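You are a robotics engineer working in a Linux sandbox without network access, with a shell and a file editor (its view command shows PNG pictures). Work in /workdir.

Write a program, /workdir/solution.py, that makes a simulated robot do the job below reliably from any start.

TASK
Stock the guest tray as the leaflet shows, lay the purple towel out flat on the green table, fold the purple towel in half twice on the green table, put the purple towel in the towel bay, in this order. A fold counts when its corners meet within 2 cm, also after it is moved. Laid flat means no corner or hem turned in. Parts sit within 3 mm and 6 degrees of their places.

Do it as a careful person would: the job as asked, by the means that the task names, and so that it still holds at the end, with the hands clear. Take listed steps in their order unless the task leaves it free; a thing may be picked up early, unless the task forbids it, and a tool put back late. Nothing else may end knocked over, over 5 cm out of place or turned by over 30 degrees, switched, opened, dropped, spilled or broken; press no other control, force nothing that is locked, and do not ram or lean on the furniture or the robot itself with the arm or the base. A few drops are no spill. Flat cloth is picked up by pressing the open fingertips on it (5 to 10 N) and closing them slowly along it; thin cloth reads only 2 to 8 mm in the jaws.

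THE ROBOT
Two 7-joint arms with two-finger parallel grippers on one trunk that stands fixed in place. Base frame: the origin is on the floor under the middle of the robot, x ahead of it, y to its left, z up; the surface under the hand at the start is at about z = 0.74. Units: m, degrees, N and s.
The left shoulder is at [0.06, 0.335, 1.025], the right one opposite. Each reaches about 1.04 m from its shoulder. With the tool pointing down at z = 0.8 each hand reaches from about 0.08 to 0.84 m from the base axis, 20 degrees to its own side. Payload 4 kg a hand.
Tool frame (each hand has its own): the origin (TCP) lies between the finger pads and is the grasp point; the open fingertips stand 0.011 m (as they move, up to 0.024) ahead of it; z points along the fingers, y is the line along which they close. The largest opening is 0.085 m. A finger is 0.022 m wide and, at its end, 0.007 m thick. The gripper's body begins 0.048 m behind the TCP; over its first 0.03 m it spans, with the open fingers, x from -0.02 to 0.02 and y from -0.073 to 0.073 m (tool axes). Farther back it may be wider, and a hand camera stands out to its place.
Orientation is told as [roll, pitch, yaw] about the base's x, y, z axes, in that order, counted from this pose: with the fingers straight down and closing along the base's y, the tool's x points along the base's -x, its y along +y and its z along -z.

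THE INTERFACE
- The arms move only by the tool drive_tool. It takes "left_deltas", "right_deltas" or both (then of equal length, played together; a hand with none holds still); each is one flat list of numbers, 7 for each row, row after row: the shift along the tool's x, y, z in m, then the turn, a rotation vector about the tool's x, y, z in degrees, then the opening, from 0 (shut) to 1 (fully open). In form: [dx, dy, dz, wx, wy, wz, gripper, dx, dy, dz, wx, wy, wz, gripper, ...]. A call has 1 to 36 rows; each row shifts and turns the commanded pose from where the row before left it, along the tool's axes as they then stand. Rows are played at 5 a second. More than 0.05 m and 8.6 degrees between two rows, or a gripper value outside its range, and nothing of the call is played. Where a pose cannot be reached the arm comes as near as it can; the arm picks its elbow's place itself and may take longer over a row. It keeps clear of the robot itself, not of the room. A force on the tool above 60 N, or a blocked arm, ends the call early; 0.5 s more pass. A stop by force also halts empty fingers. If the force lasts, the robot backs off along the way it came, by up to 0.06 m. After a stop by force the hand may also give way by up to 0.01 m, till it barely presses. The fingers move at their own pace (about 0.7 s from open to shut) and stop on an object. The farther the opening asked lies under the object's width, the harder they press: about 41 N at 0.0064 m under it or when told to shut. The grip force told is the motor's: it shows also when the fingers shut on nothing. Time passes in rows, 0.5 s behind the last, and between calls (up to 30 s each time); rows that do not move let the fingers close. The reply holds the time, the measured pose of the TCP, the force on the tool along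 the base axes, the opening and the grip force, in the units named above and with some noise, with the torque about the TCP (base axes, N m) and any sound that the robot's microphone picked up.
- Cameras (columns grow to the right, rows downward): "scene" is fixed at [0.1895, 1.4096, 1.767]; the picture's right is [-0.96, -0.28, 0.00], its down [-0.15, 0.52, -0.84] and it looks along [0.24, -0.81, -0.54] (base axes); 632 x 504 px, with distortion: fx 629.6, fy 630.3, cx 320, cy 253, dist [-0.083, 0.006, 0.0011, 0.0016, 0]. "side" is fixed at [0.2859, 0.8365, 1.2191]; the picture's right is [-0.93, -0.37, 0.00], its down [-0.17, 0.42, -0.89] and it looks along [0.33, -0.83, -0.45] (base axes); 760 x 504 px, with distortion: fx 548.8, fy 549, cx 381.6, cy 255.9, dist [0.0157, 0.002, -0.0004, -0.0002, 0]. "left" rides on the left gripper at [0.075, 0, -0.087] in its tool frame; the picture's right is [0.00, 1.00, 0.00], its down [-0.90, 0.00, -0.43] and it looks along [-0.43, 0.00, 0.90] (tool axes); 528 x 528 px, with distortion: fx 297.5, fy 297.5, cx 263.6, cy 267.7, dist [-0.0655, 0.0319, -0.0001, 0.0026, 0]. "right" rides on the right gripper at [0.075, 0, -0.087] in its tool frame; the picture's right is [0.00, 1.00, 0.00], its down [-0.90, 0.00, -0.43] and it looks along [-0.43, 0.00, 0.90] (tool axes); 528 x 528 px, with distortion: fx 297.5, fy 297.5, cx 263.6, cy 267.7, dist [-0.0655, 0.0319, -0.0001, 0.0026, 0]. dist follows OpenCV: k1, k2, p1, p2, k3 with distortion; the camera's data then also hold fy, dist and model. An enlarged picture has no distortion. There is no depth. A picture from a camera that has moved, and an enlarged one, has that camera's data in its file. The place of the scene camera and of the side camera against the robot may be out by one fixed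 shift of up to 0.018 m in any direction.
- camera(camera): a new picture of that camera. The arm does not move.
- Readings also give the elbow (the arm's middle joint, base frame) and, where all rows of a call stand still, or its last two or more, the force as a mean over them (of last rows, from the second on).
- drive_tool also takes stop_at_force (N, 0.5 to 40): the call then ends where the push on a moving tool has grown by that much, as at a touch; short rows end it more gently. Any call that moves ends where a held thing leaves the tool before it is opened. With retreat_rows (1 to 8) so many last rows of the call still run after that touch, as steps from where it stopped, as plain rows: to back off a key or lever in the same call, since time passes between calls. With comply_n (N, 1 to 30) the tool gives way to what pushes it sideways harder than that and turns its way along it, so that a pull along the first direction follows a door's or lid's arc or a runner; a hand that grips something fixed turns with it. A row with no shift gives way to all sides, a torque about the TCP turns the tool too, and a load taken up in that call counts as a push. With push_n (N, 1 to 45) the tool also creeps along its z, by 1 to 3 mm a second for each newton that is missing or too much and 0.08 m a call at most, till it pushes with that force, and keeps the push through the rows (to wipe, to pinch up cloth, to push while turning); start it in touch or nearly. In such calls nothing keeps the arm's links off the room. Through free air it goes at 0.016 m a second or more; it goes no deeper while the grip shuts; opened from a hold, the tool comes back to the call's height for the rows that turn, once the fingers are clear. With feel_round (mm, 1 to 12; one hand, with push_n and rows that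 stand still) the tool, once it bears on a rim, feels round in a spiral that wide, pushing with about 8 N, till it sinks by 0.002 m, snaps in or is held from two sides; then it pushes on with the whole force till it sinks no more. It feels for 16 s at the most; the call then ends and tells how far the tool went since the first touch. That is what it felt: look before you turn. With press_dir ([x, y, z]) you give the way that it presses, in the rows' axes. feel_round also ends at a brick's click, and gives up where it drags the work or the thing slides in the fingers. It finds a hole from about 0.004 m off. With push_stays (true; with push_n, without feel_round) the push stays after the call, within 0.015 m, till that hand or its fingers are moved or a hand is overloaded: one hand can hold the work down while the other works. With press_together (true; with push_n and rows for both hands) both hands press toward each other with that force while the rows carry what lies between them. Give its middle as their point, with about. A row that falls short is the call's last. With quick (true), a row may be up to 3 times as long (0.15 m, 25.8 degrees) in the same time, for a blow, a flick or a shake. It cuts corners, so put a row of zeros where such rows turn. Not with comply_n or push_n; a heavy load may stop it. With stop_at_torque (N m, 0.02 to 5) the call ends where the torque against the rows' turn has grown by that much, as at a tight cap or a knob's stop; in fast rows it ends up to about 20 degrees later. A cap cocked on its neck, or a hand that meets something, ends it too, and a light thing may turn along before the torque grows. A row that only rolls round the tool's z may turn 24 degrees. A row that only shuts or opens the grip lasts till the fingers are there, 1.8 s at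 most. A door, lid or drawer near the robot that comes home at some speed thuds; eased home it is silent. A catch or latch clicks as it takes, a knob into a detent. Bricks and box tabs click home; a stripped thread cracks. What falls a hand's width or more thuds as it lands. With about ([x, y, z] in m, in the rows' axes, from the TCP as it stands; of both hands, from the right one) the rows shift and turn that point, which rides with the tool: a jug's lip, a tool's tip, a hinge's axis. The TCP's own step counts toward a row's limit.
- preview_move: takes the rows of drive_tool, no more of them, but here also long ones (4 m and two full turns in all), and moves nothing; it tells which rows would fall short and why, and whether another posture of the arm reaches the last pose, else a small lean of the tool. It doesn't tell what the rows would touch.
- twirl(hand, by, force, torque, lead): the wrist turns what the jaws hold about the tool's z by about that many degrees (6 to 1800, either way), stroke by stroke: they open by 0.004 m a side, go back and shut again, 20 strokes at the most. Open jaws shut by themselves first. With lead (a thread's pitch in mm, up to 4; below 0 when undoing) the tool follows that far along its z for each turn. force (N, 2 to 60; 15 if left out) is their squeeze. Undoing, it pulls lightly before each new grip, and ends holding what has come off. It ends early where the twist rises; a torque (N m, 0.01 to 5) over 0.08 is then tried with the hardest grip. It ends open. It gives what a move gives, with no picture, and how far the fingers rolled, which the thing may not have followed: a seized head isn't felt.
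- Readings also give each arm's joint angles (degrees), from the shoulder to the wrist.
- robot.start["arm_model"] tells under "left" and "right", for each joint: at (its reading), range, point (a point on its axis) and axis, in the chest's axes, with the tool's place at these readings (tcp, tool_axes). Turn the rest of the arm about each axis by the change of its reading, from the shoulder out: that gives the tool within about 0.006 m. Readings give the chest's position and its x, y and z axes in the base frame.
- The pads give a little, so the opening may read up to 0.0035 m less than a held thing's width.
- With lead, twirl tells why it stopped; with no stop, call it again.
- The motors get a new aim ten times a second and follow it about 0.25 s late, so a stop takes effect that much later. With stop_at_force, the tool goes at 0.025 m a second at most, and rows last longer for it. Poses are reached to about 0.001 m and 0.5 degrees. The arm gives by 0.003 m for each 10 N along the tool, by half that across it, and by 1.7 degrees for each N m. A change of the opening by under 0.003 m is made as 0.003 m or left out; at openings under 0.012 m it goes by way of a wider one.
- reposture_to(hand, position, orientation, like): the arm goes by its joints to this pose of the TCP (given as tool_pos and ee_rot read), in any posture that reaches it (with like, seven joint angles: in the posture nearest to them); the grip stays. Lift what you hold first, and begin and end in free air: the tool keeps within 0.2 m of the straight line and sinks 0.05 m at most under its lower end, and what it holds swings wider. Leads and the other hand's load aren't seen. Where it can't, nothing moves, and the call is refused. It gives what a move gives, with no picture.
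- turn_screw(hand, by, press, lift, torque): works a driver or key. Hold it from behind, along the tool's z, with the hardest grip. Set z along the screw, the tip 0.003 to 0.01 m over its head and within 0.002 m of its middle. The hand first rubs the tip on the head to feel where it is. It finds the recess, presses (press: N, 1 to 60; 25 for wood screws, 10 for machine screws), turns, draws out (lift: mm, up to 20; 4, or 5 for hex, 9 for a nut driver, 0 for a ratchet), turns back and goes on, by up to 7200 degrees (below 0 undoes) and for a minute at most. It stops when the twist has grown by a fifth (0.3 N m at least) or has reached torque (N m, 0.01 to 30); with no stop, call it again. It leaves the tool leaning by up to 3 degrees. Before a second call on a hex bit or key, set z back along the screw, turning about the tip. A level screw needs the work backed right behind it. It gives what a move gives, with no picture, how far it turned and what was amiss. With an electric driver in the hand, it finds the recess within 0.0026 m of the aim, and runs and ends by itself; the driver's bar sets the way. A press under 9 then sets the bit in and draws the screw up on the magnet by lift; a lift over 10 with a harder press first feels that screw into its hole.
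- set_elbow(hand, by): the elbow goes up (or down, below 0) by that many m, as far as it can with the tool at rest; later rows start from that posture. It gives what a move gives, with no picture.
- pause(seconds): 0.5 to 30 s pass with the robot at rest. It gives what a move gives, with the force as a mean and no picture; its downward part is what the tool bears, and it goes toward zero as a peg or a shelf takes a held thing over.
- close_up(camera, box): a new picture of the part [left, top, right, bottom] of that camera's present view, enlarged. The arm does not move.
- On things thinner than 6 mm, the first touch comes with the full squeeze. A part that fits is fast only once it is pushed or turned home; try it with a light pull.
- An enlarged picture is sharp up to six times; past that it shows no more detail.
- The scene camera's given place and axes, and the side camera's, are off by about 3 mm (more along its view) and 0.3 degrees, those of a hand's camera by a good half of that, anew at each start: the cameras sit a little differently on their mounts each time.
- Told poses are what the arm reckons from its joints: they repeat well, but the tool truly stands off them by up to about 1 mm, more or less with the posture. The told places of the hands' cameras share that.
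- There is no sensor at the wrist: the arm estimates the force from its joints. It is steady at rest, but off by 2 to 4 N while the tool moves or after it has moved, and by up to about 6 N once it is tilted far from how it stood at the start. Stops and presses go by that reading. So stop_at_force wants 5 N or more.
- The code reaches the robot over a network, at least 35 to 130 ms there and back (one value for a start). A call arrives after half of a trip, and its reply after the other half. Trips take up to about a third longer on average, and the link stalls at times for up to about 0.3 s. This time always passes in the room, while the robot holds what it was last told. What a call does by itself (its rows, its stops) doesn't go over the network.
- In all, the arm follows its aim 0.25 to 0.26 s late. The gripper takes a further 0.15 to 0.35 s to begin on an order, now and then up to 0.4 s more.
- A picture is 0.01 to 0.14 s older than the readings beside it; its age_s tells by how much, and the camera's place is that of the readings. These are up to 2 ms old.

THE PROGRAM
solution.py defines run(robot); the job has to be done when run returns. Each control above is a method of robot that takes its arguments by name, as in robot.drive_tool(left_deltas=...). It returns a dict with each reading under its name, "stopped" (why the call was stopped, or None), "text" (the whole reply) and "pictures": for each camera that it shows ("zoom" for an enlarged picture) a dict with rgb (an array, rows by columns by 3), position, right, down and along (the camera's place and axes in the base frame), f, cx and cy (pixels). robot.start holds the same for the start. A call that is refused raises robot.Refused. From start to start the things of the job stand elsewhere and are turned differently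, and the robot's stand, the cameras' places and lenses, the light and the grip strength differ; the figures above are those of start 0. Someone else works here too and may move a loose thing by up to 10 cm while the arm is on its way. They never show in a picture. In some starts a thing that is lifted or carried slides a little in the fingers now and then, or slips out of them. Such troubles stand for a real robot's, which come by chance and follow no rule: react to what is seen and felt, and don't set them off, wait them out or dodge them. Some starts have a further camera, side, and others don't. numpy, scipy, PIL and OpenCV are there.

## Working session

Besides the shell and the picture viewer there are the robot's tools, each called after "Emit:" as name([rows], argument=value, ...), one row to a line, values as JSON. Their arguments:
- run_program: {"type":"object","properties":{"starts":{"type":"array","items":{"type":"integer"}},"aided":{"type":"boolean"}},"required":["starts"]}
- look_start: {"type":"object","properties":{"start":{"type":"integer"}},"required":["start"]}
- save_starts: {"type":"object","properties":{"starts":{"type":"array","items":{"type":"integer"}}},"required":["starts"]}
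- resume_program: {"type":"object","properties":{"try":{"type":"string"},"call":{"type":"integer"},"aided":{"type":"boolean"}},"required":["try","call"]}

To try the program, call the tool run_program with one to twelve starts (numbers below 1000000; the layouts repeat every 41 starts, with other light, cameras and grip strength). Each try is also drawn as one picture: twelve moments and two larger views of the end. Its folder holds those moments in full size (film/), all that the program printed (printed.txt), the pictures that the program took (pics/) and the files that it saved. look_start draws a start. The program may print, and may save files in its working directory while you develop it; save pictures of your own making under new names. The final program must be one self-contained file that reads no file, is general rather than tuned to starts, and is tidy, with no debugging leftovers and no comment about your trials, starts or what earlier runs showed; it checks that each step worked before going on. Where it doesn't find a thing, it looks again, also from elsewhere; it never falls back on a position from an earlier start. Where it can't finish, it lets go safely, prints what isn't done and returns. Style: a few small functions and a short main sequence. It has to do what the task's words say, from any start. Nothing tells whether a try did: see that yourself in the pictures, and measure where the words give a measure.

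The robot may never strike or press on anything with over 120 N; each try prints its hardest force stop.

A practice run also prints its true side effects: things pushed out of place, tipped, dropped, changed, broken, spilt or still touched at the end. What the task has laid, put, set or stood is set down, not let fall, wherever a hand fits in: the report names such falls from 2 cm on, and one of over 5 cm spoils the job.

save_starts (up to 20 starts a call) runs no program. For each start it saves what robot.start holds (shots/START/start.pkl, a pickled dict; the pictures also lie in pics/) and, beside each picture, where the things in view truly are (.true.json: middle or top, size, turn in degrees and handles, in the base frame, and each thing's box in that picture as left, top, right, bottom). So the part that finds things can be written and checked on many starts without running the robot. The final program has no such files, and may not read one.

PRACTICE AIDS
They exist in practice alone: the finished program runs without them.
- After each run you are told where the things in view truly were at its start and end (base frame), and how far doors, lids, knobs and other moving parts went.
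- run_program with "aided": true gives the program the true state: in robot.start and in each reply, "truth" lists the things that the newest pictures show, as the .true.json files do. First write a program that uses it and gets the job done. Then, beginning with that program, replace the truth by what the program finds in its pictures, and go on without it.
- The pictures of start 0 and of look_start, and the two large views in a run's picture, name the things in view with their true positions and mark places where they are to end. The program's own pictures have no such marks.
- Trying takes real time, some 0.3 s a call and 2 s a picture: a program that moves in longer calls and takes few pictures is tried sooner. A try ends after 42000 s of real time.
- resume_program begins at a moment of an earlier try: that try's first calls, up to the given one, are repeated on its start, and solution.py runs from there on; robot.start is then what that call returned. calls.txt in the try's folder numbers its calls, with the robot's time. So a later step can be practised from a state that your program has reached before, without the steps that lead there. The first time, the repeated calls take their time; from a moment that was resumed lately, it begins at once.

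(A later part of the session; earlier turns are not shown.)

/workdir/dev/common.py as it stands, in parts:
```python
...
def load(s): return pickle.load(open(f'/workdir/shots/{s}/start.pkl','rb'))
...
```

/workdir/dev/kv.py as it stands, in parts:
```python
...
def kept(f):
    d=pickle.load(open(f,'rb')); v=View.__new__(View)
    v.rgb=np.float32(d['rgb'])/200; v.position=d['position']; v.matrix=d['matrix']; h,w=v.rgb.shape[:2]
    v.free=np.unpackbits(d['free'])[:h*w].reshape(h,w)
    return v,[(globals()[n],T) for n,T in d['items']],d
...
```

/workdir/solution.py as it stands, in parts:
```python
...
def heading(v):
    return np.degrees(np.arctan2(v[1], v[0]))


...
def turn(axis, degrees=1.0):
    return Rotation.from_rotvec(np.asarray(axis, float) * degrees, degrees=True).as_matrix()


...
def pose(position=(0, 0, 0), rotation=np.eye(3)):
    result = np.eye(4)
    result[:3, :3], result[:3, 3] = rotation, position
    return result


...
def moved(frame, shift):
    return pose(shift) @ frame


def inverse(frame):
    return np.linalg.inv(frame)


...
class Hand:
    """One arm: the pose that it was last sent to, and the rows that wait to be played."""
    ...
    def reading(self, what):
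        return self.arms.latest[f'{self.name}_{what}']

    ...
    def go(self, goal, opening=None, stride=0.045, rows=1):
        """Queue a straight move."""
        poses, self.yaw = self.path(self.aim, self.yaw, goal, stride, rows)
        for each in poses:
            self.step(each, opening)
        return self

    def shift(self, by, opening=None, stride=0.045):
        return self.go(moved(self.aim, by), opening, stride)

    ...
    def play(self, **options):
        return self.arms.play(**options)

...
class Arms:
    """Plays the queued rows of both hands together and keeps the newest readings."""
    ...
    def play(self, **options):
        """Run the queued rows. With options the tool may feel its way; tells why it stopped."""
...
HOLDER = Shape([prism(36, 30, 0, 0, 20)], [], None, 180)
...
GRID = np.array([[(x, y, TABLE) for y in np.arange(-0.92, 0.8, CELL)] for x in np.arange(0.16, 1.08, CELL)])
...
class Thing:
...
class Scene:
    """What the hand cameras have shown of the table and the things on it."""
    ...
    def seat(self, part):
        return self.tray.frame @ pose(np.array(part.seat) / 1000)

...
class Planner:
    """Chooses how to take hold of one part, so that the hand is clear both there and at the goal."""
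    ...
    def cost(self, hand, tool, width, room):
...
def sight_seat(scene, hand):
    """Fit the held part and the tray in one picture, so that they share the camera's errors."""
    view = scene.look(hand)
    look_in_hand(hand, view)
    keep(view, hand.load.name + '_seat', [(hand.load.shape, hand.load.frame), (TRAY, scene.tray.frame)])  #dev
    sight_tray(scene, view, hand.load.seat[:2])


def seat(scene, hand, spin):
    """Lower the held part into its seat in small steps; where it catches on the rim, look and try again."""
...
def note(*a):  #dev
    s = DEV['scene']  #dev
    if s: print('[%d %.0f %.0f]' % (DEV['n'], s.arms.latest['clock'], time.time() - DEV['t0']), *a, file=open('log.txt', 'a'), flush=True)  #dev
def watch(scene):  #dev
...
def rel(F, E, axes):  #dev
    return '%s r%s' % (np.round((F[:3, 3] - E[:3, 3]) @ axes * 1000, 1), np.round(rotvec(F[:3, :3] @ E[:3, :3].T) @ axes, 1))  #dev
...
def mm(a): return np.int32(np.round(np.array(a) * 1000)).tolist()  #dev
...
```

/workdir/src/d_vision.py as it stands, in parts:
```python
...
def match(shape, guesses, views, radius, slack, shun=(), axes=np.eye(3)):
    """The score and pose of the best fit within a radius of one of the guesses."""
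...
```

```bash
cd /workdir && awk '/seat toothbrush/{c++} c==1' runs/037_start30/log.txt | cut -c1-230 | head -70; ls runs/037_start30 | head -50; cat dev/kv.py; cat dev/t28.py
```

```text
[89 170 470] seat toothbrush box 1.36 grip [  0.    5.9 148.5] yaw 90.0 tilt 165.0
[92 182 495] close toothbrush box [np.float64(0.92)] [413.2 -69.9 740.6] yaw 150.2 tilt 0.2
[92 182 495]   level 0.92 [413.2 -69.3 740. ] yaw 150.0 tilt 0.1 TRUE err [ 1.1 -1.2  0. ] yaw -30.0 tilt 0 z 0.82
[95 187 507] grip toothbrush box 0.024 0.0237 20.0 [-0.9  0.  -0.4] r[ 0.3  0.1 -0. ] [21.8, 21.4, -12.0, 116.1, -4.4, 29.7, -148.9]
[97 195 530] in hand toothbrush box 0.91 [-0.1  0.1  0. ] r[-0.   0.3 -0. ] | slid 0.9 [-0.3  0.1  1. ] r[-0.1  0.8  0. ]
[97 195 530]    exp TRUE err [ 0.4 -1.6 -0.2] yaw -55.0 tilt 0 z 0.863 fit [ 0.8 -1.3 -0.2] y slid [ 1.8 -0.7 -1.1] y
[97 195 530] tray 0.92 [ 641.5 -504.3  740.3] yaw -55.3 tilt 0.0 moved [-3, -8]
[99 196 535] in hand toothbrush box 0.89 [ 0.3 -0.   0. ] r[ 0.   0.1 -0. ] | slid 0.88 [0.2 0.1 0.7] r[-0.1  0.5  0. ]
[99 196 535]    exp TRUE err [ 0.4 -1.1  0.6] yaw -55.0 tilt 1 z 0.853 fit [ 0.3 -1.1  0.5] y slid [ 1.  -0.6 -0.1] y
[99 196 535] tray 0.91 [ 641.2 -504.   740.3] yaw -55.3 tilt 0.0 moved [-4, 3]
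[100 197 538]    step [ 0.2 -0.8 -0.6] r[ 0.4  0.  -0.1]
[101 198 540]    step [-0.7 -0.5  0.7] r[-0.1 -0.2  0. ]
[102 200 547] lowered toothbrush box 21.1 [ -5.1   1.  -20.4] r[-0.3  0.3  0.1] [-1.4, -0.4, 0.1] [-13.6, 54.7, 0.2, 45.1, -12.3, 70.7, -128.5]
[104 201 552] in hand toothbrush box 0.89 [-0.1  0.1  0. ] r[-0.1  0.2  0. ] | slid 0.9 [-0.5  0.2  0.7] r[-0.1  0.3  0. ]
[104 201 552]    exp TRUE err [-0.  -1.6  0.6] yaw -55.0 tilt 0 z 0.853 fit [ 0.3 -1.4  0.6] y slid [ 0.9 -1.   0.1] y
[104 201 552] tray 0.92 [ 641.  -504.4  740.5] yaw -55.3 tilt 0.0 moved [-2, -5]
[105 202 555]    step [-0.3  0.4 -0.2] r[-0.2 -0.  -0. ]
[106 203 557]    step [-1.6 -0.2  0.5] r[ 0.1 -0.5 -0.1]
[107 205 563] lowered toothbrush box 21.0 [ -4.7   0.1 -20.4] r[ 0.1  0.5 -0. ] [-1.6, 1.1, -1.1] [-13.4, 54.2, 0.6, 46.1, -12.3, 69.8, -128.4]
[109 206 568] in hand toothbrush box 0.9 [ 0.3  0.3 -0. ] r[-0.1  0.2  0. ] | slid 0.9 [0.3 0.4 0.5] r[-0.1  0.5  0. ]
[109 206 568]    exp TRUE err [ 0.8 -0.8 -0.4] yaw -55.0 tilt 1 z 0.854 fit [ 0.6 -0.6 -0.4] y slid [ 1.1 -0.3 -0.9] y
[109 206 568] tray 0.92 [ 641.3 -504.1  740.5] yaw -55.3 tilt 0.0 moved [1, 1]
[110 207 570]    step [-0.   0.1 -0.3] r[-0.2 -0.  -0. ]
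[111 208 572]    step [ 0.1 -0.1  0.1] r[-0.1 -0.  -0. ]
[112 210 579] lowered toothbrush box 20.3 [ -5.    1.4 -19.6] r[0.  0.2 0.3] [-1.9, 0.4, -1.4] [-13.5, 53.8, 0.7, 47.4, -12.8, 68.8, -128.2]
[114 211 584] in hand toothbrush box 0.88 [-0.4 -0.3  0. ] r[ 0.1 -0.7 -0. ] | slid 0.88 [-1.1 -0.3  1.7] r[ 0.3 -0.1 -0. ]
[114 211 584]    exp TRUE err [ 0.4 -1.2  1.1] yaw -55.0 tilt 1 z 0.853 fit [-0.1 -1.7  1.2] y slid [ 1.5 -0.4 -0.3] y
[114 211 584] tray 0.92 [ 641.  -504.   740.7] yaw -55.2 tilt 0.0 moved [-5, 0]
[115 212 587]    step [-0.4  0.4 -0.5] r[-0.  -0.2 -0.1]
[116 213 589]    step [-1.5 -0.3  0.7] r[-0.  -0.3 -0.1]
[117 215 596] lowered toothbrush box 21.7 [ -4.2  -1.1 -21.3] r[0.3 0.5 0.3] [-1.5, 0.8, 0.6] [-12.8, 54.5, 1.4, 45.5, -12.4, 70.4, -129.0]
[119 216 601] in hand toothbrush box 0.89 [-1.7 -0.4  0.4] r[ 0.1  0.  -0. ] | slid 0.88 [-0.7 -0.4  0.6] r[ 0.1  0.6 -0.1]
[119 216 601]    exp TRUE err [ 0.  -1.8 -0.7] yaw -55.0 tilt 1 z 0.854 fit [ 1.6 -1.  -0.7] y slid [ 1.5 -1.1 -1.1] y
[119 216 601] tray 0.91 [ 641.5 -504.3  740.3] yaw -55.3 tilt 0.0 moved [2, -4]
[120 218 604]    step [-0.8 -0.2  0.1] r[ 0.1 -0.2 -0.2]
[121 218 606]    step [ 0.9 -0.1 -0.4] r[-0.2  0.3 -0.1]
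[122 220 614] lowered toothbrush box 20.9 [ -5.3   0.8 -20.2] r[-0.2  0.3 -0.1] [-1.8, -0.2, 0.9] [-13.1, 54.8, 1.3, 44.9, -12.8, 71.0, -128.3]
[124 222 619] in hand toothbrush box 0.87 [ 0.4  0.4 -0.1] r[-0.1  0.1  0. ] | slid 0.88 [0.4 0.4 0.5] r[-0.1  0.4  0. ]
[124 222 619]    exp TRUE err [ 1.5  0.1 -0.2] yaw -55.0 tilt 0 z 0.854 fit [ 1.1  0.1 -0.2] y slid [ 1.5  0.4 -0.7] y
[124 222 619] tray 0.91 [ 641.1 -504.1  740.6] yaw -55.3 tilt 0.0 moved [-5, 1]
[125 223 622]    step [ 0.2 -0.2 -0.3] r[ 0.1 -0.1  0.3]
[126 223 624]    step [-0.1  0.7 -0.1] r[ 0.  -0.1 -0.1]
[127 225 630] lowered toothbrush box 21.1 [ -6.4  -1.5 -20.2] r[ 0.2 -0.3 -0.1] [-1.3, 1.3, 0.2] [-13.3, 54.2, 1.3, 46.2, -13.1, 69.6, -127.7]
[129 226 635] in hand toothbrush box 0.88 [ 0.2 -0.1 -0.2] r[-0.   0.1 -0. ] | slid 0.89 [ 1.7 -0.1  0.4] r[ 0.   1.2 -0. ]
[129 226 635]    exp TRUE err [ 1.1 -0.3  0.7] yaw -55.0 tilt 1 z 0.853 fit [ 1.  -0.5  0.8] y slid [ 1.3 -0.3 -0.1] y
[129 226 635] tray 0.91 [ 641.1 -503.8  740.7] yaw -55.3 tilt 0.0 moved [-2, 1]
[130 228 638]    step [ 0.  -1.1  1. ] r[ 0.5 -0.   0.1]
[131 228 641]    step [-0.3  1.  -0.5] r[-0.3 -0.  -0.1]
[132 230 648] lowered toothbrush box 21.1 [ -5.4   0.5 -20.4] r[-0.3 -0.  -0.1] [-2.7, 0.1, -0.4] [-13.3, 54.5, 1.5, 45.6, -13.5, 70.5, -127.8]
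[134 232 654] in hand toothbrush box 0.87 [-0.2 -0.1  0. ] r[ 0.   0.1 -0. ] | slid 0.88 [ 1.6 -0.1  0.4] r[ 0.   1.3 -0. ]
[134 232 654]    exp TRUE err [ 1.3  0.1 -0. ] yaw -56.0 tilt 0 z 0.854 fit [ 1.6  0.2 -0. ] y slid [ 1.7  0.2 -0.9] y
[134 232 654] tray 0.91 [ 641.  -504.1  740.5] yaw -55.3 tilt 0.0 moved [-3, -5]
[135 233 657]    step [-0.9 -0.1  0.6] r[-0.1 -0.2 -0.1]
[136 234 660]    step [-0.2 -1.4 -0.2] r[ 0.3 -0.  -0.2]
[137 235 668] lowered toothbrush box 20.9 [ -4.5   1.8 -20.4] r[-0.4  0.3  0. ] [-2.0, -1.7, 0.6] [-13.0, 54.5, 1.7, 45.6, -13.6, 70.7, -127.9]
[139 237 673] in hand toothbrush box 0.87 [ 0.3  0.1 -0.1] r[ 0. -0.  0.] | slid 0.89 [2.4 0.1 0.5] r[-0.   1.4 -0. ]
[139 237 673]    exp TRUE err [1.5 0.1 0.4] yaw -55.0 tilt 0 z 0.854 fit [1.2 0.  0.4] yaw  slid [ 1.2  0.  -0.7] y
[139 237 673] tray 0.91 [ 640.9 -504.1  740.4] yaw -55.3 tilt 0.0 moved [-4, -2]
[140 238 677]    step [-0.7 -0.   1. ] r[ 0.  -0.3  0.5]
[141 238 679]    step [ 0.1  0.3 -0.5] r[-0.3  0.2  0. ]
[142 240 686] lowered toothbrush box 20.8 [ -5.3  -1.2 -20.1] r[ 0.3 -0.1 -0.2] [-1.3, 1.5, 0.6] [-13.0, 53.8, 2.0, 47.2, -13.6, 69.2, -127.5]
[144 242 692] in hand toothbrush box 0.87 [ 0.4 -0.  -0.2] r[-0.   0.1 -0. ] | slid 0.9 [ 2.2 -0.1  0.5] r[-0.   1.3  0. ]
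[144 242 692]    exp TRUE err [1.4 0.1 0. ] yaw -56.0 tilt 1 z 0.853 fit [ 1.1 -0.1  0.1] y slid [ 1.4 -0.  -1. ] y
[144 242 692] tray 0.92 [ 641.2 -504.1  740.3] yaw -55.3 tilt 0.0 moved [2, -1]
[145 243 696]    step [ 0.2  0.3 -0.6] r[ 0.1  0.3 -0.1]
[146 244 699]    step [ 0.7 -0.9 -0.6] r[ 0.1  0.2 -0.1]
[147 246 707] lowered toothbrush box 21.3 [ -6.2   1.  -20.4] r[-0.4 -0.1  0.1] [-1.2, 0.3, -0.2] [-13.1, 54.7, 2.0, 45.1, -14.1, 70.7, -127.7]
[147 246 707] Trouble: Trouble('the toothbrush box would not go into its seat')
[150 254 735] in hand toothbrush box 0.82 [ 0.8  0.  -0.4] r[-0.  -0.2  0. ] | slid 0.89 [3.4 0.  1.4] r[-0.   1.9  0. ]
[150 254 735]    exp TRUE err [1.8 1.2 1.1] yaw -30.0 tilt 1 z 0.839 fit [1.2 0.2 1.2] yaw  slid [ 1.7  0.9 -1.1] y
calls.txt
film
film.png
log.txt
pics
printed.txt
s011.pkl
s166.pkl
s244.pkl
s322.pkl
s401.pkl
s479.pkl
solution.py
v014_cup_close.pkl
v019_cup_relay.pkl
v025_cup_close.pkl
v030_cup_seat.pkl
v032_cup_seat.pkl
v038_cup_seat.pkl
v046_cup_check0.pkl
v046_cup_check1.pkl
v050_lid_close.pkl
v055_lid_relay.pkl
v061_lid_close.pkl
v066_lid_seat.pkl
v068_lid_seat.pkl
v076_lid_check0.pkl
v076_lid_check1.pkl
v080_toothbrushbox_close.pkl
v086_toothbrushbox_relay.pkl
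v092_toothbrushbox_close.pkl
v097_toothbrushbox_seat.pkl
v099_toothbrushbox_seat.pkl
v104_toothbrushbox_seat.pkl
v109_toothbrushbox_seat.pkl
v114_toothbrushbox_seat.pkl
v119_toothbrushbox_seat.pkl
v124_toothbrushbox_seat.pkl
v129_toothbrushbox_seat.pkl
v134_toothbrushbox_seat.pkl
v139_toothbrushbox_seat.pkl
v144_toothbrushbox_seat.pkl
v150_toothbrushbox_relay.pkl
v170_toothbrushbox_close.pkl
v175_toothbrushbox_seat.pkl
v177_toothbrushbox_seat.pkl
v182_toothbrushbox_seat.pkl
v187_toothbrushbox_seat.pkl
v192_toothbrushbox_seat.pkl
v197_toothbrushbox_seat.pkl
# contact sheet of kept views: python3 dev/kv.py out.png scale file...
import sys; exec(open('/workdir/dev/lib.py').read())
def kept(f):
    d=pickle.load(open(f,'rb')); v=View.__new__(View)
    v.rgb=np.float32(d['rgb'])/200; v.position=d['position']; v.matrix=d['matrix']; h,w=v.rgb.shape[:2]
    v.free=np.unpackbits(d['free'])[:h*w].reshape(h,w)
    return v,[(globals()[n],T) for n,T in d['items']],d
if __name__=='__main__':
    out=sys.argv[1]; sc=float(sys.argv[2]); ims=[]
    for f in sys.argv[3:]:
        v,items,d=kept(f); im=draw(v,items,sc); cv2.putText(im,f.split('/',1)[1][:40],(4,14),0,0.45,(255,255,0),1); ims.append(im)
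    n=min(len(ims),int(1700//ims[0].shape[1]))
    while len(ims)%n: ims.append(ims[0]*0)
    cv2.imwrite(out,np.vstack([np.hstack(ims[i:i+n]) for i in range(0,len(ims),n)])[...,::-1])
import sys; sys.path.insert(0,'dev')
from lib import *
from kv import kept
ims=[]
for f in sys.argv[1:]:
    v,d=kept(f)[:2] if isinstance(kept(f),tuple) else (kept(f),None)
    d=pickle.load(open(f,'rb'))
    im=draw(v,[(globals()[n],F) for n,F in d['items']],scale=1)
    cv2.putText(im,f.split('start')[1][:22],(4,16),0,0.5,(255,255,0),1)
    ims.append(im)
while len(ims)%3: ims.append(ims[0]*0)
cv2.imwrite('view/a.png',np.vstack([np.hstack(ims[i:i+3]) for i in range(0,len(ims),3)])[...,::-1])
```

```bash
cd /workdir && for d in runs/03[4-7]_start*; do echo $d $(grep -E "seat toothbrush|lowered toothbrush" $d/log.txt | awk '/seat tooth/{printf " | yaw%s tilt%s:", $(NF-2), $NF} /lowered/{printf " %s", $7}' | cut -c1-260); done
```

```text
runs/034_start0
runs/034_start10
runs/034_start13
runs/034_start20
runs/034_start4
runs/034_start5
runs/034_start8
runs/035_start0 | yaw-90.0 tilt180.0: 20.4 0.7 | yaw-0.0 tilt180.0: -0.1
runs/035_start10 | yaw-90.0 tilt180.0: 23.4 -0.0 | yaw180.0 tilt180.0: 20.5 21.0 21.2 -0.1
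runs/035_start11 | yaw90.0 tilt180.0: 20.8 0.0 | yaw-0.0 tilt180.0: -0.4
runs/035_start13 | yaw-90.0 tilt180.0: -0.2 | yaw180.0 tilt180.0: 20.9 21.0 21.2 20.7 0.2
runs/035_start15 | yaw-90.0 tilt180.0: -0.0 | yaw180.0 tilt180.0: 20.9 20.8 21.1 0.1
runs/035_start20 | yaw90.0 tilt180.0: 21.0 3.4 | yaw180.0 tilt165.0: 23.1 20.8 22.5 21.0 21.1 20.8 | yaw180.0 tilt165.0: 3.0
runs/035_start24 | yaw90.0 tilt165.0: 19.6 -0.2 | yaw90.0 tilt165.0: -1.3
runs/036_start10 | yaw-90.0 tilt180.0: 20.8 21.1 20.9 0.0 | yaw180.0 tilt180.0: -0.3
runs/036_start15 | yaw-90.0 tilt180.0: 20.9 0.1 | yaw180.0 tilt180.0: 20.9 20.2 21.6 0.0
runs/036_start2 | yaw-0.0 tilt180.0: -0.2 | yaw-0.0 tilt180.0: 18.1 17.6 20.7 18.3 17.3 21.0 21.1 -0.0
runs/036_start24 | yaw90.0 tilt165.0: 20.9 21.0 20.7 21.2 20.5 0.2 | yaw90.0 tilt165.0: 20.5 -0.1
runs/036_start27 | yaw90.0 tilt180.0: 20.5 0.5
runs/036_start3 | yaw90.0 tilt165.0: -0.5 | yaw-90.0 tilt165.0: -0.2
runs/036_start7 | yaw90.0 tilt165.0: 21.6 21.7 20.9 0.1 | yaw90.0 tilt165.0: 20.8 20.4 21.3 21.0 21.0 -0.1
runs/037_start26 | yaw90.0 tilt180.0: -0.3 | yaw-0.0 tilt180.0: 21.0 -0.0
runs/037_start27 | yaw90.0 tilt180.0: 19.8 0.1 | yaw-0.0 tilt180.0: 20.3 0.5
runs/037_start30 | yaw90.0 tilt165.0: 21.1 21.0 20.3 21.7 20.9 21.1 21.1 20.9 20.8 21.3 | yaw90.0 tilt165.0: 21.4 21.2 20.7 21.4 19.6 20.8 21.1 20.6 21.1 21.2 | yaw90.0 tilt165.0: 21.6 21.1 21.2 20.9 20.8 20.7 21.3 20.5 21.2 20.6 | yaw90.0 tilt165.0: 21.3 21.3 21.1 21.0 21.2
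runs/037_start34 | yaw-0.0 tilt165.0: 20.9 20.7 20.8 19.7 21.2 20.6 21.0 21.4 20.4 20.6 | yaw-0.0 tilt165.0: -0.2 | yaw-0.0 tilt165.0:
runs/037_start35 | yaw-90.0 tilt180.0: 19.7 20.5 21.3 21.1 20.6 0.3 | yaw180.0 tilt180.0: 20.2 20.7 21.2 20.8 21.0 21.1 21.6 20.6 20.6 21.9 | yaw180.0 tilt180.0: 20.4 20.9 21.1 20.7 21.1 21.1 21.4 20.7 20.7 21.6 | yaw180.0 tilt180.0: 20.5 21.5 20.3 20.7 21.3 21.6 20.4 20.9 21
runs/037_start36 | yaw-0.0 tilt165.0: 20.7 0.6 | yaw-90.0 tilt135.0: | yaw-90.0 tilt135.0: | yaw-0.0 tilt150.0: -0.8
runs/037_start39 | yaw-90.0 tilt180.0: 21.1 20.9 0.3 | yaw180.0 tilt180.0: 20.9 21.0 -0.0
```

```bash
cd /workdir; grep -l feel_round runs/*/calls.txt | head -30
```

```text
(no output)
```

```bash
cd /workdir && head -5 runs/037_start30/calls.txt; sed -n 95,104p runs/037_start30/calls.txt; ls runs | tr '\n' ' '; ls dev | tr '\n' ' '; cat build.sh; cat dev/lib.py; grep -l "feel_round=" runs/*/solution.py | head
```

```text
1 1.9 s reposture_to
2 5.4 s reposture_to
3 6.3 s drive_tool
4 6.5 s camera
5 6.5 s camera
95 187.2 s drive_tool
96 195.0 s drive_tool
97 195.1 s camera
98 196.3 s drive_tool
99 196.4 s camera
100 197.4 s drive_tool
101 198.2 s drive_tool
102 200.1 s drive_tool
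103 201.3 s drive_tool
104 201.5 s camera
004_start0 005_start0 006_start0 007_start0 008_start0 009_start0 010_start0 011_start0 012_start0 013_start1 013_start11 013_start13 013_start15 013_start24 013_start26 013_start3 013_start30 013_start36 013_start39 014_start0 014_start2 014_start5 014_start7 015_start10 015_start11 015_start20 015_start3 015_start4 015_start6 016_start1 016_start10 016_start11 016_start20 016_start3 016_start4 016_start6 017_start1 017_start10 017_start20 017_start24 018_start10 018_start13 018_start20 018_start4 018_start5 018_start8 019_start0 019_start10 019_start13 019_start20 019_start4 019_start5 019_start8 020_start0 020_start10 020_start13 020_start20 020_start4 020_start5 020_start8 021_start10 021_start20 021_start4 021_start5 021_start8 022_start10 022_start20 022_start4 022_start5 022_start8 023_start10 023_start13 023_start20 023_start4 023_start5 023_start8 024_start13 025_start20 026_start10 027_start13 028_start20 029_start10 030_start13 031_start20 032_start10 033_start0 033_start10 033_start13 033_start20 033_start4 033_start5 033_start8 034_start0 034_start10 034_start13 034_start20 034_start4 034_start5 034_start8 035_start0 035_start10 035_start11 035_start13 035_start15 035_start20 035_start24 036_start10 036_start15 036_start2 036_start24 036_start27 036_start3 036_start7 037_start26 037_start27 037_start30 037_start34 037_start35 037_start36 037_start39 col.py common.py e1.py e2.py e3.py e4.py e5.py e6.py e7.py e8.py exp_base.py fl.py h_towel_old.py kv.py last.py lib.py s1.py sub.py t1.py t10.py t11.py t12.py t13.py t14.py t15.py t16.py t17.py t18.py t19.py t2.py t20.py t21.py t22.py t23.py t24.py t25.py t26.py t27.py t28.py t29.py t3.py t30.py t31.py t32.py t33.py t34.py t35.py t36.py t37.py t4.py t5.py t6.py t7.py t8.py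 t9.py tl.sh ts.py var.py xl.sh y_exp_023.py y_exp_033.py y_rel.py #!/bin/bash
# dev build: all sources; "./build.sh final" strips the dev lines and files
cd /workdir
if [ "$1" = final ]; then cat $(ls src/*.py | grep -v '/y_') | grep -v '#dev$' > solution.py; else cat src/*.py > solution.py; fi
python3 -c "import solution" && wc -l solution.py
import sys,glob,types
sys.path.insert(0,'/workdir/dev')
from common import load,truth,sheet,label
import pickle, time
exec(''.join(open(f).read() for f in sorted(glob.glob('/workdir/src/*.py'))))
np.set_printoptions(precision=4,suppress=True,linewidth=200)
def draw(view,items,scale=2,crop=None,im=None):
    im=cv2.resize(np.uint8(np.clip(view.rgb,0,1)*255),None,fx=scale,fy=scale,interpolation=cv2.INTER_CUBIC)
    for shape,frame in items:
        p,n,r=outline(shape,frame,view)
        for (u,v),s in zip(view.project(p),view.sees(p)):
            if abs(u)<2000 and abs(v)<2000: cv2.circle(im,(int(round((u+.5)*scale-.5)),int(round((v+.5)*scale-.5))),1 if scale>2 else 0,(255,0,0) if s else (0,0,255),-1)
    if crop is not None:
        c,h=crop; u,v=(view.project(c)*scale).astype(int); h=int(h*scale)
        im=cv2.copyMakeBorder(im,h,h,h,h,cv2.BORDER_CONSTANT); u=np.clip(u,0,im.shape[1]-2*h); v=np.clip(v,0,im.shape[0]-2*h); im=im[v:v+2*h,u:u+2*h]
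    return im
def balance(v,g=None):
    g=np.float32((0.6,0.75,0.66)/v.table_colour()) if g is None else g
    v.rgb=v.rgb*g; return g
def show(T): 
    return '%s yaw %.2f tilt %.2f'%(np.round(T[:3,3]*1000,2),heading(T[:3,0]),angle_between(T[:3,2],Z))
def toolof(d,h): return pose(d[h+'_tool_pos'],Rotation.from_euler('xyz',d[h+'_ee_rot'],degrees=True).as_matrix()@DOWN)
def survey_views(s,run='013'):
    P=pickle.load(open(f'runs/{run}_start{s}/survey.pkl','rb')); d=load(s); V={}
    for h in('left','right'):
        shots=[(d['pictures'][h],toolof(d,h),JAWS)]+[(p,p['tool'],p['width']) for p in P if p['hand']==h]
        m=camera_mount(shots); g=(0.6,0.75,0.66)/np.median([View(*x,m).table_colour() for x in shots],0)
        V[h]=[View(*x,m,g) for x in shots]; V[h+'m']=m
    return V
NAMES={'green rinsing cup':CUP,'green cup lid':LID,'toothbrush box':BOX,'white soap dish':DISH,'yellow soap bar':SOAP,'shampoo bottle':BLUE_BOTTLE,'body wash bottle':PINK_BOTTLE,'guest tray':TRAY,'leaflet':LEAFLET}
class FakeRobot:
    class Refused(Exception): pass
def loadscene(f):
    d=pickle.load(open(f,'rb')); r=FakeRobot(); r.start=d['latest']; sc=Scene(Arms(r))
    for t,(n,F,lost,seated) in zip([sc.tray,sc.board,sc.leaflet,*sc.parts],d['things']):
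        t.frame,t.lost=F,lost
        if seated is not None: t.seated=seated
    sc.holders=[Thing('holder',HOLDER,F) for F in d['holders']]
    N=GRID.shape[0]*GRID.shape[1]; sc.table,sc.bare,sc.towel=[np.unpackbits(m)[:N].reshape(GRID.shape[:2])>0 for m in d['maps']]
    sc.mounts={h:d['mounts'][h.name] for h in sc.arms.hands}; sc.balances={h:d['balances'][h.name] for h in sc.arms.hands}
    return sc
import json
def run_view(d,sc,f):
    """View from a run's saved picture; f = basename like 041_left"""
    h=f.split('_')[1]; hand=getattr(sc.arms,h); s=int(d.rstrip('/').split('start')[-1])
    def cam(p): return pose(p['position'],np.array([p['right'],p['down'],p['along']]).T)
    p=json.load(open(f'{d}/pics/{f}.json')); p['rgb']=cv2.imread(f'{d}/pics/{f}.png')[...,::-1].copy()
    p0=json.load(open(f'{d}/pics/000_{h}.json'))
    s0=load(s); rel=inverse(cam(s0['pictures'][h]))@toolof(s0,h)
    return View(p,cam(p)@rel,JAWS,sc.mounts[hand],sc.balances[hand])
runs/014_start0/solution.py
runs/014_start2/solution.py
runs/014_start5/solution.py
runs/014_start7/solution.py
runs/015_start10/solution.py
runs/015_start11/solution.py
runs/015_start20/solution.py
runs/015_start3/solution.py
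runs/015_start4/solution.py
runs/015_start6/solution.py
```

```bash
cd /workdir && grep -n -B14 -A12 "feel_round=" runs/015_start10/solution.py | cut -c1-200 | head -80; grep -h -i -E "feel|felt" runs/014_start*/printed.txt runs/015_start*/printed.txt runs/014_start*/log.txt runs/015_start*/log.txt 2>/dev/null | cut -c1-420 | head -30; cat dev/y_rel.py | head -30
```

```text
1104-    """Lower the held part into its seat, feeling for the hole if it catches on the rim."""
1105-    part = hand.load
1106-    depth = (part.rim - part.seat[2]) / 1000
1107-    for _ in range(3):
1108-        home = line_up(scene, hand, spin)
1109-        hand.go(moved(home, Z * (depth + 0.005)), stride=0.007).play()
1110-        above = lower(hand, home)
1111-        note('lowered', part.name, round(above * 1000, 1), hand.reading('force'), hand.reading('joint angles'))  #dev
1112-        if 0.0015 < above < depth - 0.002:
1113-            above = lower(hand, home, 10)
1114-            note('  again', round(above * 1000, 1))  #dev
1115-        if above > 0.4 * depth:
1116-            for _ in range(5):
1117-                hand.step(hand.aim)
1118:            hand.play(push_n=9, feel_round=3, press_dir=(-Z @ hand.aim[:3, :3]).tolist())
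1119-            above = hand.measured()[2, 3] - home[2, 3]
1120-            note('felt', round(above * 1000, 1), np.round((hand.measured() - home)[:2, 3] * 1000, 1), hand.arms.latest['stopped'])  #dev
1121-        if above < 0.4 * depth:
1122-            release(hand)
1123-            return
1124-        hand.shift(Z * (depth + 0.008 - above), stride=0.006).play()
1125-    raise Trouble(f'the {part.name} would not go into its seat')
1126-
1127-
1128-def check_seated(scene, hand, part):
1129-    """Look at the part from where the hand is, and note whether it sits in its place."""
1130-    view, place_for = scene.look(hand), seat_of(scene, part)
[32 63 279] felt -0.6 [ 2.7 -1.4] clock: 63.1
[32 87 353] felt 6.1 [-2.2  1.1] clock: 86.6
[80 146 547] felt 17.8 [ 0.3 -0.3] clock: 146.3
[32 61 250] felt -0.6 [-1.   1.2] clock: 61.1
[119 243 880] felt -15.2 [-3.  -0.6] clock: 243.0
[59 116 324] felt 16.0 [-0.   1.7] None
[93 183 521] felt 16.8 [-0.8  0.6] None
[102 209 612] felt 14.0 [-2.4  0.7] None
[109 234 704] felt -7.0 [-1.7  2.6] None
[134 291 881] felt 17.9 [-0.4  4.5] None
[141 315 975] felt 17.2 [1.3 1.8] None
[148 339 1066] felt 16.5 [-1.9  0.7] None
[179 409 1269] felt 20.7 [-0.9  1.7] None
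[211 478 1464] felt 21.1 [2.1 0.9] None
[217 500 1545] felt 19.8 [-0.4  1. ] None
[248 562 1709] felt -0.2 [0.2 3.6] stopped in row 5 (right hand): it sank and bears again, or is held from two sides; the commanded pose is now the measured one
[32 70 210] felt 21.2 [0.9 1.5] None
[38 92 290] felt 20.8 [-3.   2.6] None
[45 116 377] felt 18.2 [-1.4  4.2] None
[76 184 573] felt 22.7 [-0.6 -0.2] None
[82 206 654] felt 22.0 [0.7 2.8] None
[88 228 733] felt 21.6 [1.8 2.9] None
[32 69 240] felt 16.9 [-0.4  3.2] None
[39 93 330] felt 15.7 [-1.  -0.6] None
[46 118 420] felt 9.6 [-0.3 -3.1] None
[32 74 225] felt -0.4 [2.2 1.6] None
[35 73 218] felt 17.7 [-2.6 -1.5] None
[42 96 305] felt 17.5 [0.5 1.3] None
[49 120 393] felt 16.6 [ 1.3 -0.1] None
[82 184 585] felt 17.6 [1.7 1.3] None
def R_true(arms):
    return np.array([t for t in arms.latest['truth'] if t['name'] == 'purple towel' and 'own_corners' in t][0]['own_corners'])
def R_pic(arms, side, tag, point, size=0.055):
    p = side; c = np.array([p['right'], p['down'], p['along']]) @ (point - p['position'])
    u, v, h = p['f'] * c[0] / c[2] + p['cx'], p['f'] * c[1] / c[2] + p['cy'], p['f'] * size / c[2]; H, W = p['rgb'].shape[:2]
    cv2.imwrite('t_%s.jpg' % tag, cv2.resize(arms.robot.close_up(camera='side', box=[int(max(0, u - 1.3 * h)), int(max(0, v - h)), int(min(W, u + 1.3 * h)), int(min(H, v + h))])['pictures']['zoom']['rgb'][..., 2::-1], (260, 200), interpolation=cv2.INTER_AREA))
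def release_experiment(robot, stages, film):
    """stages: lists of (trailing tip onward, trailing tip height, width, tilt) rows"""
    arms = Arms(robot); side = arms.call('camera', camera='side')['pictures']['side']; c0 = R_true(arms)
    hands = [h for h in arms.hands if h.reading('width') < 0.03]; two = len(hands) == 2
    tips = {h: place(h.aim, 0.024 * Z) for h in hands}; y = flat(hands[0].aim[:3, 1])
    onward = unit(y) * np.sign(y @ (-X if two else -Y)); yaws = {h: yaw_and_lean(h.aim)[0] for h in hands}
    near = min(tips.values(), key=lambda q: distance(q, side['position'])); ref = np.mean(list(tips.values()), axis=0)
    out = open('log.txt', 'a')
    def log(tag):
        c = R_true(arms); print('XX', tag, 'ABCD', mm((c - ref) @ onward), 'z', mm(c[:, 2] - TABLE), 'across', mm((c - c0) @ np.cross(Z, onward)), 'F', [h.reading('force')[2] for h in hands], file=out, flush=True)
        if film: R_pic(arms, side, tag, near + 0.03 * onward + 0.01 * Z)
    log('00')
    for i, rows in enumerate(stages):
        for ahead, z, w, tilt in rows:
            for h in hands:
                t = np.radians(tilt); across = onward * np.cos(t) + Z * np.sin(t)
                middle = flat(tips[h]) + onward * ahead / 1000 + (TABLE + z / 1000) * Z + across * w / 2000
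                h.step(backed(tool_pose(middle, yaws[h], np.cross(onward, Z) * tilt), tip_ahead(w / 1000)), w / 1000)
        arms.play(); log('%02d' % (i + 1))
def ramp(a, b, n): return [tuple(np.array(a) + (np.array(b) - a) * (i + 1) / n) for i in range(n)]
```

```bash
cd /workdir && python3 - <<'E'
import glob,re,collections
st=collections.defaultdict(list)
for f in sorted(glob.glob('runs/03[5-7]_start*/log.txt')):
    cur=None
    for l in open(f):
        m=re.match(r'\[.*?\] seat (.*?) [\d.]+ grip',l)
        if m: cur=[0]; st[m.group(1)].append(cur)
        if '] lowered' in l and cur: cur[0]+=1
for k,v in st.items(): print(k,[c[0] for c in v])
E
grep -h "Trouble" runs/03[5-7]_start*/log.txt | sed 's/.*Trouble(//' | cut -c1-70 | sort | uniq -c | sort -rn | head -30
```

```text
cup [1, 1, 1, 1, 1, 1, 2, 1, 1, 1, 1, 1, 1, 1, 1, 2, 1, 1, 1, 1]
lid [1, 1, 1, 1, 1, 0, 1, 1, 1, 1, 1, 1, 1, 1, 1, 1, 1, 1, 1, 1, 1, 1, 1]
toothbrush box [2, 1, 2, 4, 2, 1, 1, 5, 1, 4, 2, 6, 1, 2, 1, 4, 1, 2, 4, 1, 8, 6, 2, 2, 1, 1, 4, 6, 1, 2, 2, 2, 10, 10, 10, 10, 10, 10, 10, 1, 0, 6, 10, 10, 10, 2, 0, 0, 1, 3, 3]
soap dish [1, 1, 1, 2, 1, 2, 1, 2, 1, 1, 1, 1, 1, 1, 1, 2]
soap [1, 1, 1, 1, 1, 1, 6, 6, 6, 6, 1, 1, 1, 1, 1, 1, 1, 0, 1, 1, 1, 1, 1]
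shampoo [1, 0, 0, 0, 1, 1, 1, 1, 1, 1, 1, 1, 1, 1, 1, 0, 1, 1, 1, 1, 1]
body wash [0, 1, 0, 0, 0, 0, 0, 1, 0, 0, 1, 0, 0, 0, 0, 0, 1, 1, 1, 2, 1, 1, 1, 1, 1, 1, 0, 1, 1, 1]
     15 'the tray is no longer where it was')
     14 'the right hand fell short')
     11 'the toothbrush box would not go into its seat')
     10 'the towel is not folded in half twice')
     10 'the towel does not lie within the bay')
     10 'the left hand fell short')
      9 'the towel is not folded in half')
      5 'the soap dish could not be stood up')
      5 'neither hand can get at the toothbrush box')
      4 'the soap would not go into its seat')
      4 'the cup could not be stood up')
      3 'stopped in row 5 (right hand): the held thing left the tool; the comm
      2 'the towel does not lie flat')
      2 'the soap lies otherwise than it seemed')
      2 'the lid does not sit in its place')
      2 'the fingers missed the soap')
      2 'the cup is no longer where it was')
      2 'stopped in row 9 (left hand): the held thing left the tool; the comma
      2 'stopped in row 7 (left hand): the held thing left the tool; the comma
      2 'stopped in row 5 (left hand): the held thing left the tool; the comma
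      2 'stopped in row 10 (right hand): the held thing left the tool; the com
      1 'the soap does not sit in its place')
      1 'the lid lies otherwise than it seemed')
      1 'the cup lies otherwise than it seemed')
      1 'the body wash is no longer where it was')
      1 'stopped in row 8 (right hand): the held thing left the tool; the comm
      1 'stopped in row 6 (left hand): the held thing left the tool; the comma
      1 'stopped in row 4 (left hand): the force on the tool passed its limit 
      1 'stopped in row 30 (right hand): the held thing left the tool; the com
      1 'stopped in row 3 (left hand): the force on the tool passed its limit 
```

```bash
cd /workdir && cat > dev/mkexp.py <<'E'
# build solution.py = src + restored scene + experiment body:  python3 dev/mkexp.py scene.pkl kept.pkl exp.py
import sys,pickle,base64,glob,zlib
s=pickle.load(open(sys.argv[1],'rb')); s.pop('all'); s.pop('latest')
k=pickle.load(open(sys.argv[2],'rb')); k={a:k[a] for a in('held','items','widths')}
blob=base64.b64encode(zlib.compress(pickle.dumps((s,k)))).decode()
src=''.join(open(f).read() for f in sorted(glob.glob('/workdir/src/*.py')))
src+='''
import base64,zlib
def restore(robot):
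    d,k=pickle.loads(zlib.decompress(base64.b64decode(%r)))
    arms=Arms.__new__(Arms); arms.robot=robot; arms.latest=robot.start if 'left_tool_pos' in robot.start else robot.pause(seconds=0.5)
    arms.left,arms.right=arms.hands=Hand(arms,'left',1),Hand(arms,'right',-1)
    sc=Scene(arms); watch(sc)
    for t,(n,F,lost,seated) in zip([sc.tray,sc.board,sc.leaflet,*sc.parts],d['things']):
        t.frame,t.lost=F,lost
        if seated is not None: t.seated=seated
    sc.holders=[Thing('holder',HOLDER,F) for F in d['holders']]
    N=GRID.shape[0]*GRID.shape[1]; sc.table,sc.bare,sc.towel=[np.unpackbits(m)[:N].reshape(GRID.shape[:2])>0 for m in d['maps']]
    sc.mounts={h:d['mounts'][h.name] for h in sc.arms.hands}; sc.balances={h:d['balances'][h.name] for h in sc.arms.hands}
    return sc,k
''' % blob
open('/workdir/solution.py','w').write(src+open(sys.argv[3]).read())
E
cat > dev/x_box.py <<'E'
def run(robot):
    scene,k=restore(robot); hand=scene.arms.right; N=NBOX
    scene.tray.frame=k['items'][1][1]
    for p in scene.parts[:N]: p.seated=True; p.frame=scene.seat(p)
    part=scene.parts[N]; hand.load=part; hand.held=k['held']['right']; hand.opening=round(hand.reading('width')/0.006)*0.006-0.0045
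    spin=pose(rotation=turn(Z,180*round(heading(scene.seat(part)[:3,:3].T@(hand.aim@hand.held)[:3,0])/180)))
    def foot(height,off=(0,0,0)): return scene.seat(part)@spin@pose(Z*(part.depth+height)+off)
    def leaning(side,out,height,tilt,off):
        corner=side*part.shape.size/2
        return foot(height,off)@pose(corner+side*out,turn(np.cross(Z,side),tilt))@pose(-corner)@inverse(hand.held)
    for off,T,M,E in TRIALS:
        off=np.array([*off,0])/1000
        hand.go(foot(0.008)@inverse(hand.held),stride=0.006).play()
        t0=scene.tray.frame; h0=hand.held
        sight_seat(scene,hand)
        note('XX   tray moved',rel(scene.tray.frame@pose((0.012,0.142,0)),t0@pose((0.012,0.142,0)),t0[:3,:3]),'in hand',rel(hand.held,h0,np.eye(3)))
        pl=Planner(scene,part); sides=[np.array([a,b,0]) for a in(1,-1) for b in(1,-1)]
        costs=[pl.cost(hand,leaning(s,0,0,T,off),hand.reading('width'),0) for s in sides]
        side=sides[int(np.argmin(costs))]
        hand.go(leaning(side,-M,0.004,T,off),stride=0.012).play()
        for out,height,tilt in [(-M,-0.002,T),(E,-0.003,T),(E,-0.005,0.8*T),(0.5*E,-0.008,0.4*T),(0,-0.01,0)]:
            hand.go(leaning(side,out,height,tilt,off),stride=0.01)
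        home=foot(-part.depth,off)@inverse(hand.held)
        stop=hand.go(moved(home,-0.003*Z),stride=0.003).play(stop_at_force=7)
        above=(hand.aim@hand.held)[2,3]-foot(-part.depth)[2,3]
        note('XX',mm(off[:2]),T,M,E,'side',side[:2],np.round(costs,1),'above %.1f'%(above*1000),stop and stop[:18],hand.reading('force'),hand.reading('ft_torque'))
        hand.shift(Z*max(0.004,part.depth-above+0.004),stride=0.006)
NBOX=2
TRIALS=[(o,10,0.0022,0.0023) for o in [(0,0),(0,0),(2,0),(-2,0),(0,2),(0,-2),(2,2),(-2,-2),(2,-2),(-2,2),(3,0),(-3,0),(0,3),(0,-3),(0,0)]]
E
python3 dev/mkexp.py runs/037_start30/s011.pkl runs/037_start30/v099_toothbrushbox_seat.pkl dev/x_box.py && python3 -c "import solution"
```

```text
(no output)
```

Emit:
resume_program(try="037_start30", call=99, aided=true)

```text
start 30: the program ran to its end; ended at 298 s after 60 calls; force stops 0; side effects: guest brush1 is still touched; picture: runs/038_start30/film.png
truly, at the start (base frame, m): guest tray middle [0.641, -0.502, 0.753], turned -55.0 degrees; green rinsing cup middle [0.6, 0.342, 0.784], turned -94.0 degrees; green cup lid middle [0.51, 0.348, 0.761], turned -94.0 degrees; shampoo bottle middle [0.427, 0.355, 0.79], turned -4.0 degrees; body wash bottle middle [0.449, 0.44, 0.755], turned -3.0 degrees; white soap dish middle [0.417, 0.264, 0.756], turned 71.0 degrees; yellow soap bar middle [0.523, 0.247, 0.759], turned -94.0 degrees; toothbrush box middle [0.686, 0.356, 0.827], turned -94.0 degrees; toothbrush box middle [0.682, 0.296, 0.827], turned -94.0 degrees; purple towel middle [0.569, -0.049, 0.754], its own corners [[0.7, 0.069, 0.743], [0.455, 0.125, 0.744], [0.45, -0.167, 0.743], [0.646, -0.225, 0.758]], 62% lying open; green table top [0.77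, -0.05, 0.74], turned -90.0 degrees; towel bay top [0.584, -0.542, 0.745], turned -55.0 degrees; grey parts board middle [0.561, 0.289, 0.753], turned -94.0 degrees
truly, at the end (base frame, m): guest tray middle [0.64, -0.501, 0.753], turned -55.0 degrees; green rinsing cup middle [0.715, -0.372, 0.791], turned -111.0 degrees; green cup lid middle [0.715, -0.373, 0.836], turned -106.0 degrees; shampoo bottle middle [0.427, 0.355, 0.79], turned -4.0 degrees; body wash bottle middle [0.449, 0.44, 0.755], turned -2.0 degrees; white soap dish middle [0.417, 0.264, 0.756], turned 71.0 degrees; yellow soap bar middle [0.523, 0.247, 0.759], turned -94.0 degrees; toothbrush box middle [0.686, 0.356, 0.827], turned -94.0 degrees; toothbrush box middle [0.762, -0.43, 0.825], turned -55.0 degrees; purple towel middle [0.569, -0.049, 0.754], its own corners [[0.7, 0.069, 0.743], [0.455, 0.125, 0.744], [0.45, -0.167, 0.743], [0.646, -0.225, 0.758]], 62% lying open; green table top [0.77, -0.05, 0.74], turned -90.0 degrees; towel bay top [0.583, -0.541, 0.745], turned -55.0 degrees; grey parts board middle [0.561, 0.289, 0.753], turned -94.0 degrees; nougat box middle [0.56, -0.287, 0.559], turned -90.0 degrees; leaflet middle [0.949, -0.057, 0.873], turned -104.0 degrees; white parts board middle [0.575, -0.24, 0.538], turned -90.0 degrees
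truly, parts that move: brown carton left wall turns from 90 (shut) to 0 (open) degrees: 2 at the start, 2 to 2 on the way, 2 at the end; brown carton left bottom flap turns from 90 (shut) to 0 (open) degrees: 0 at the start, 0 to 0 on the way, 0 at the end; brown carton front bottom flap turns from 90 (shut) to 0 (open) degrees: 0 at the start, 0 to 0 on the way, 0 at the end; brown carton back bottom flap turns from 90 (shut) to 0 (open) degrees: 0 at the start, 0 to 0 on the way, 0 at the end; brown carton right bottom flap turns from 90 (shut) to 0 (open) degrees: -0 at the start, -0 to -0 on the way, -0 at the end; brown carton back wall turns from 90 (shut) to 0 (open) degrees: 178 at the start, 178 to 178 on the way, 178 at the end
```

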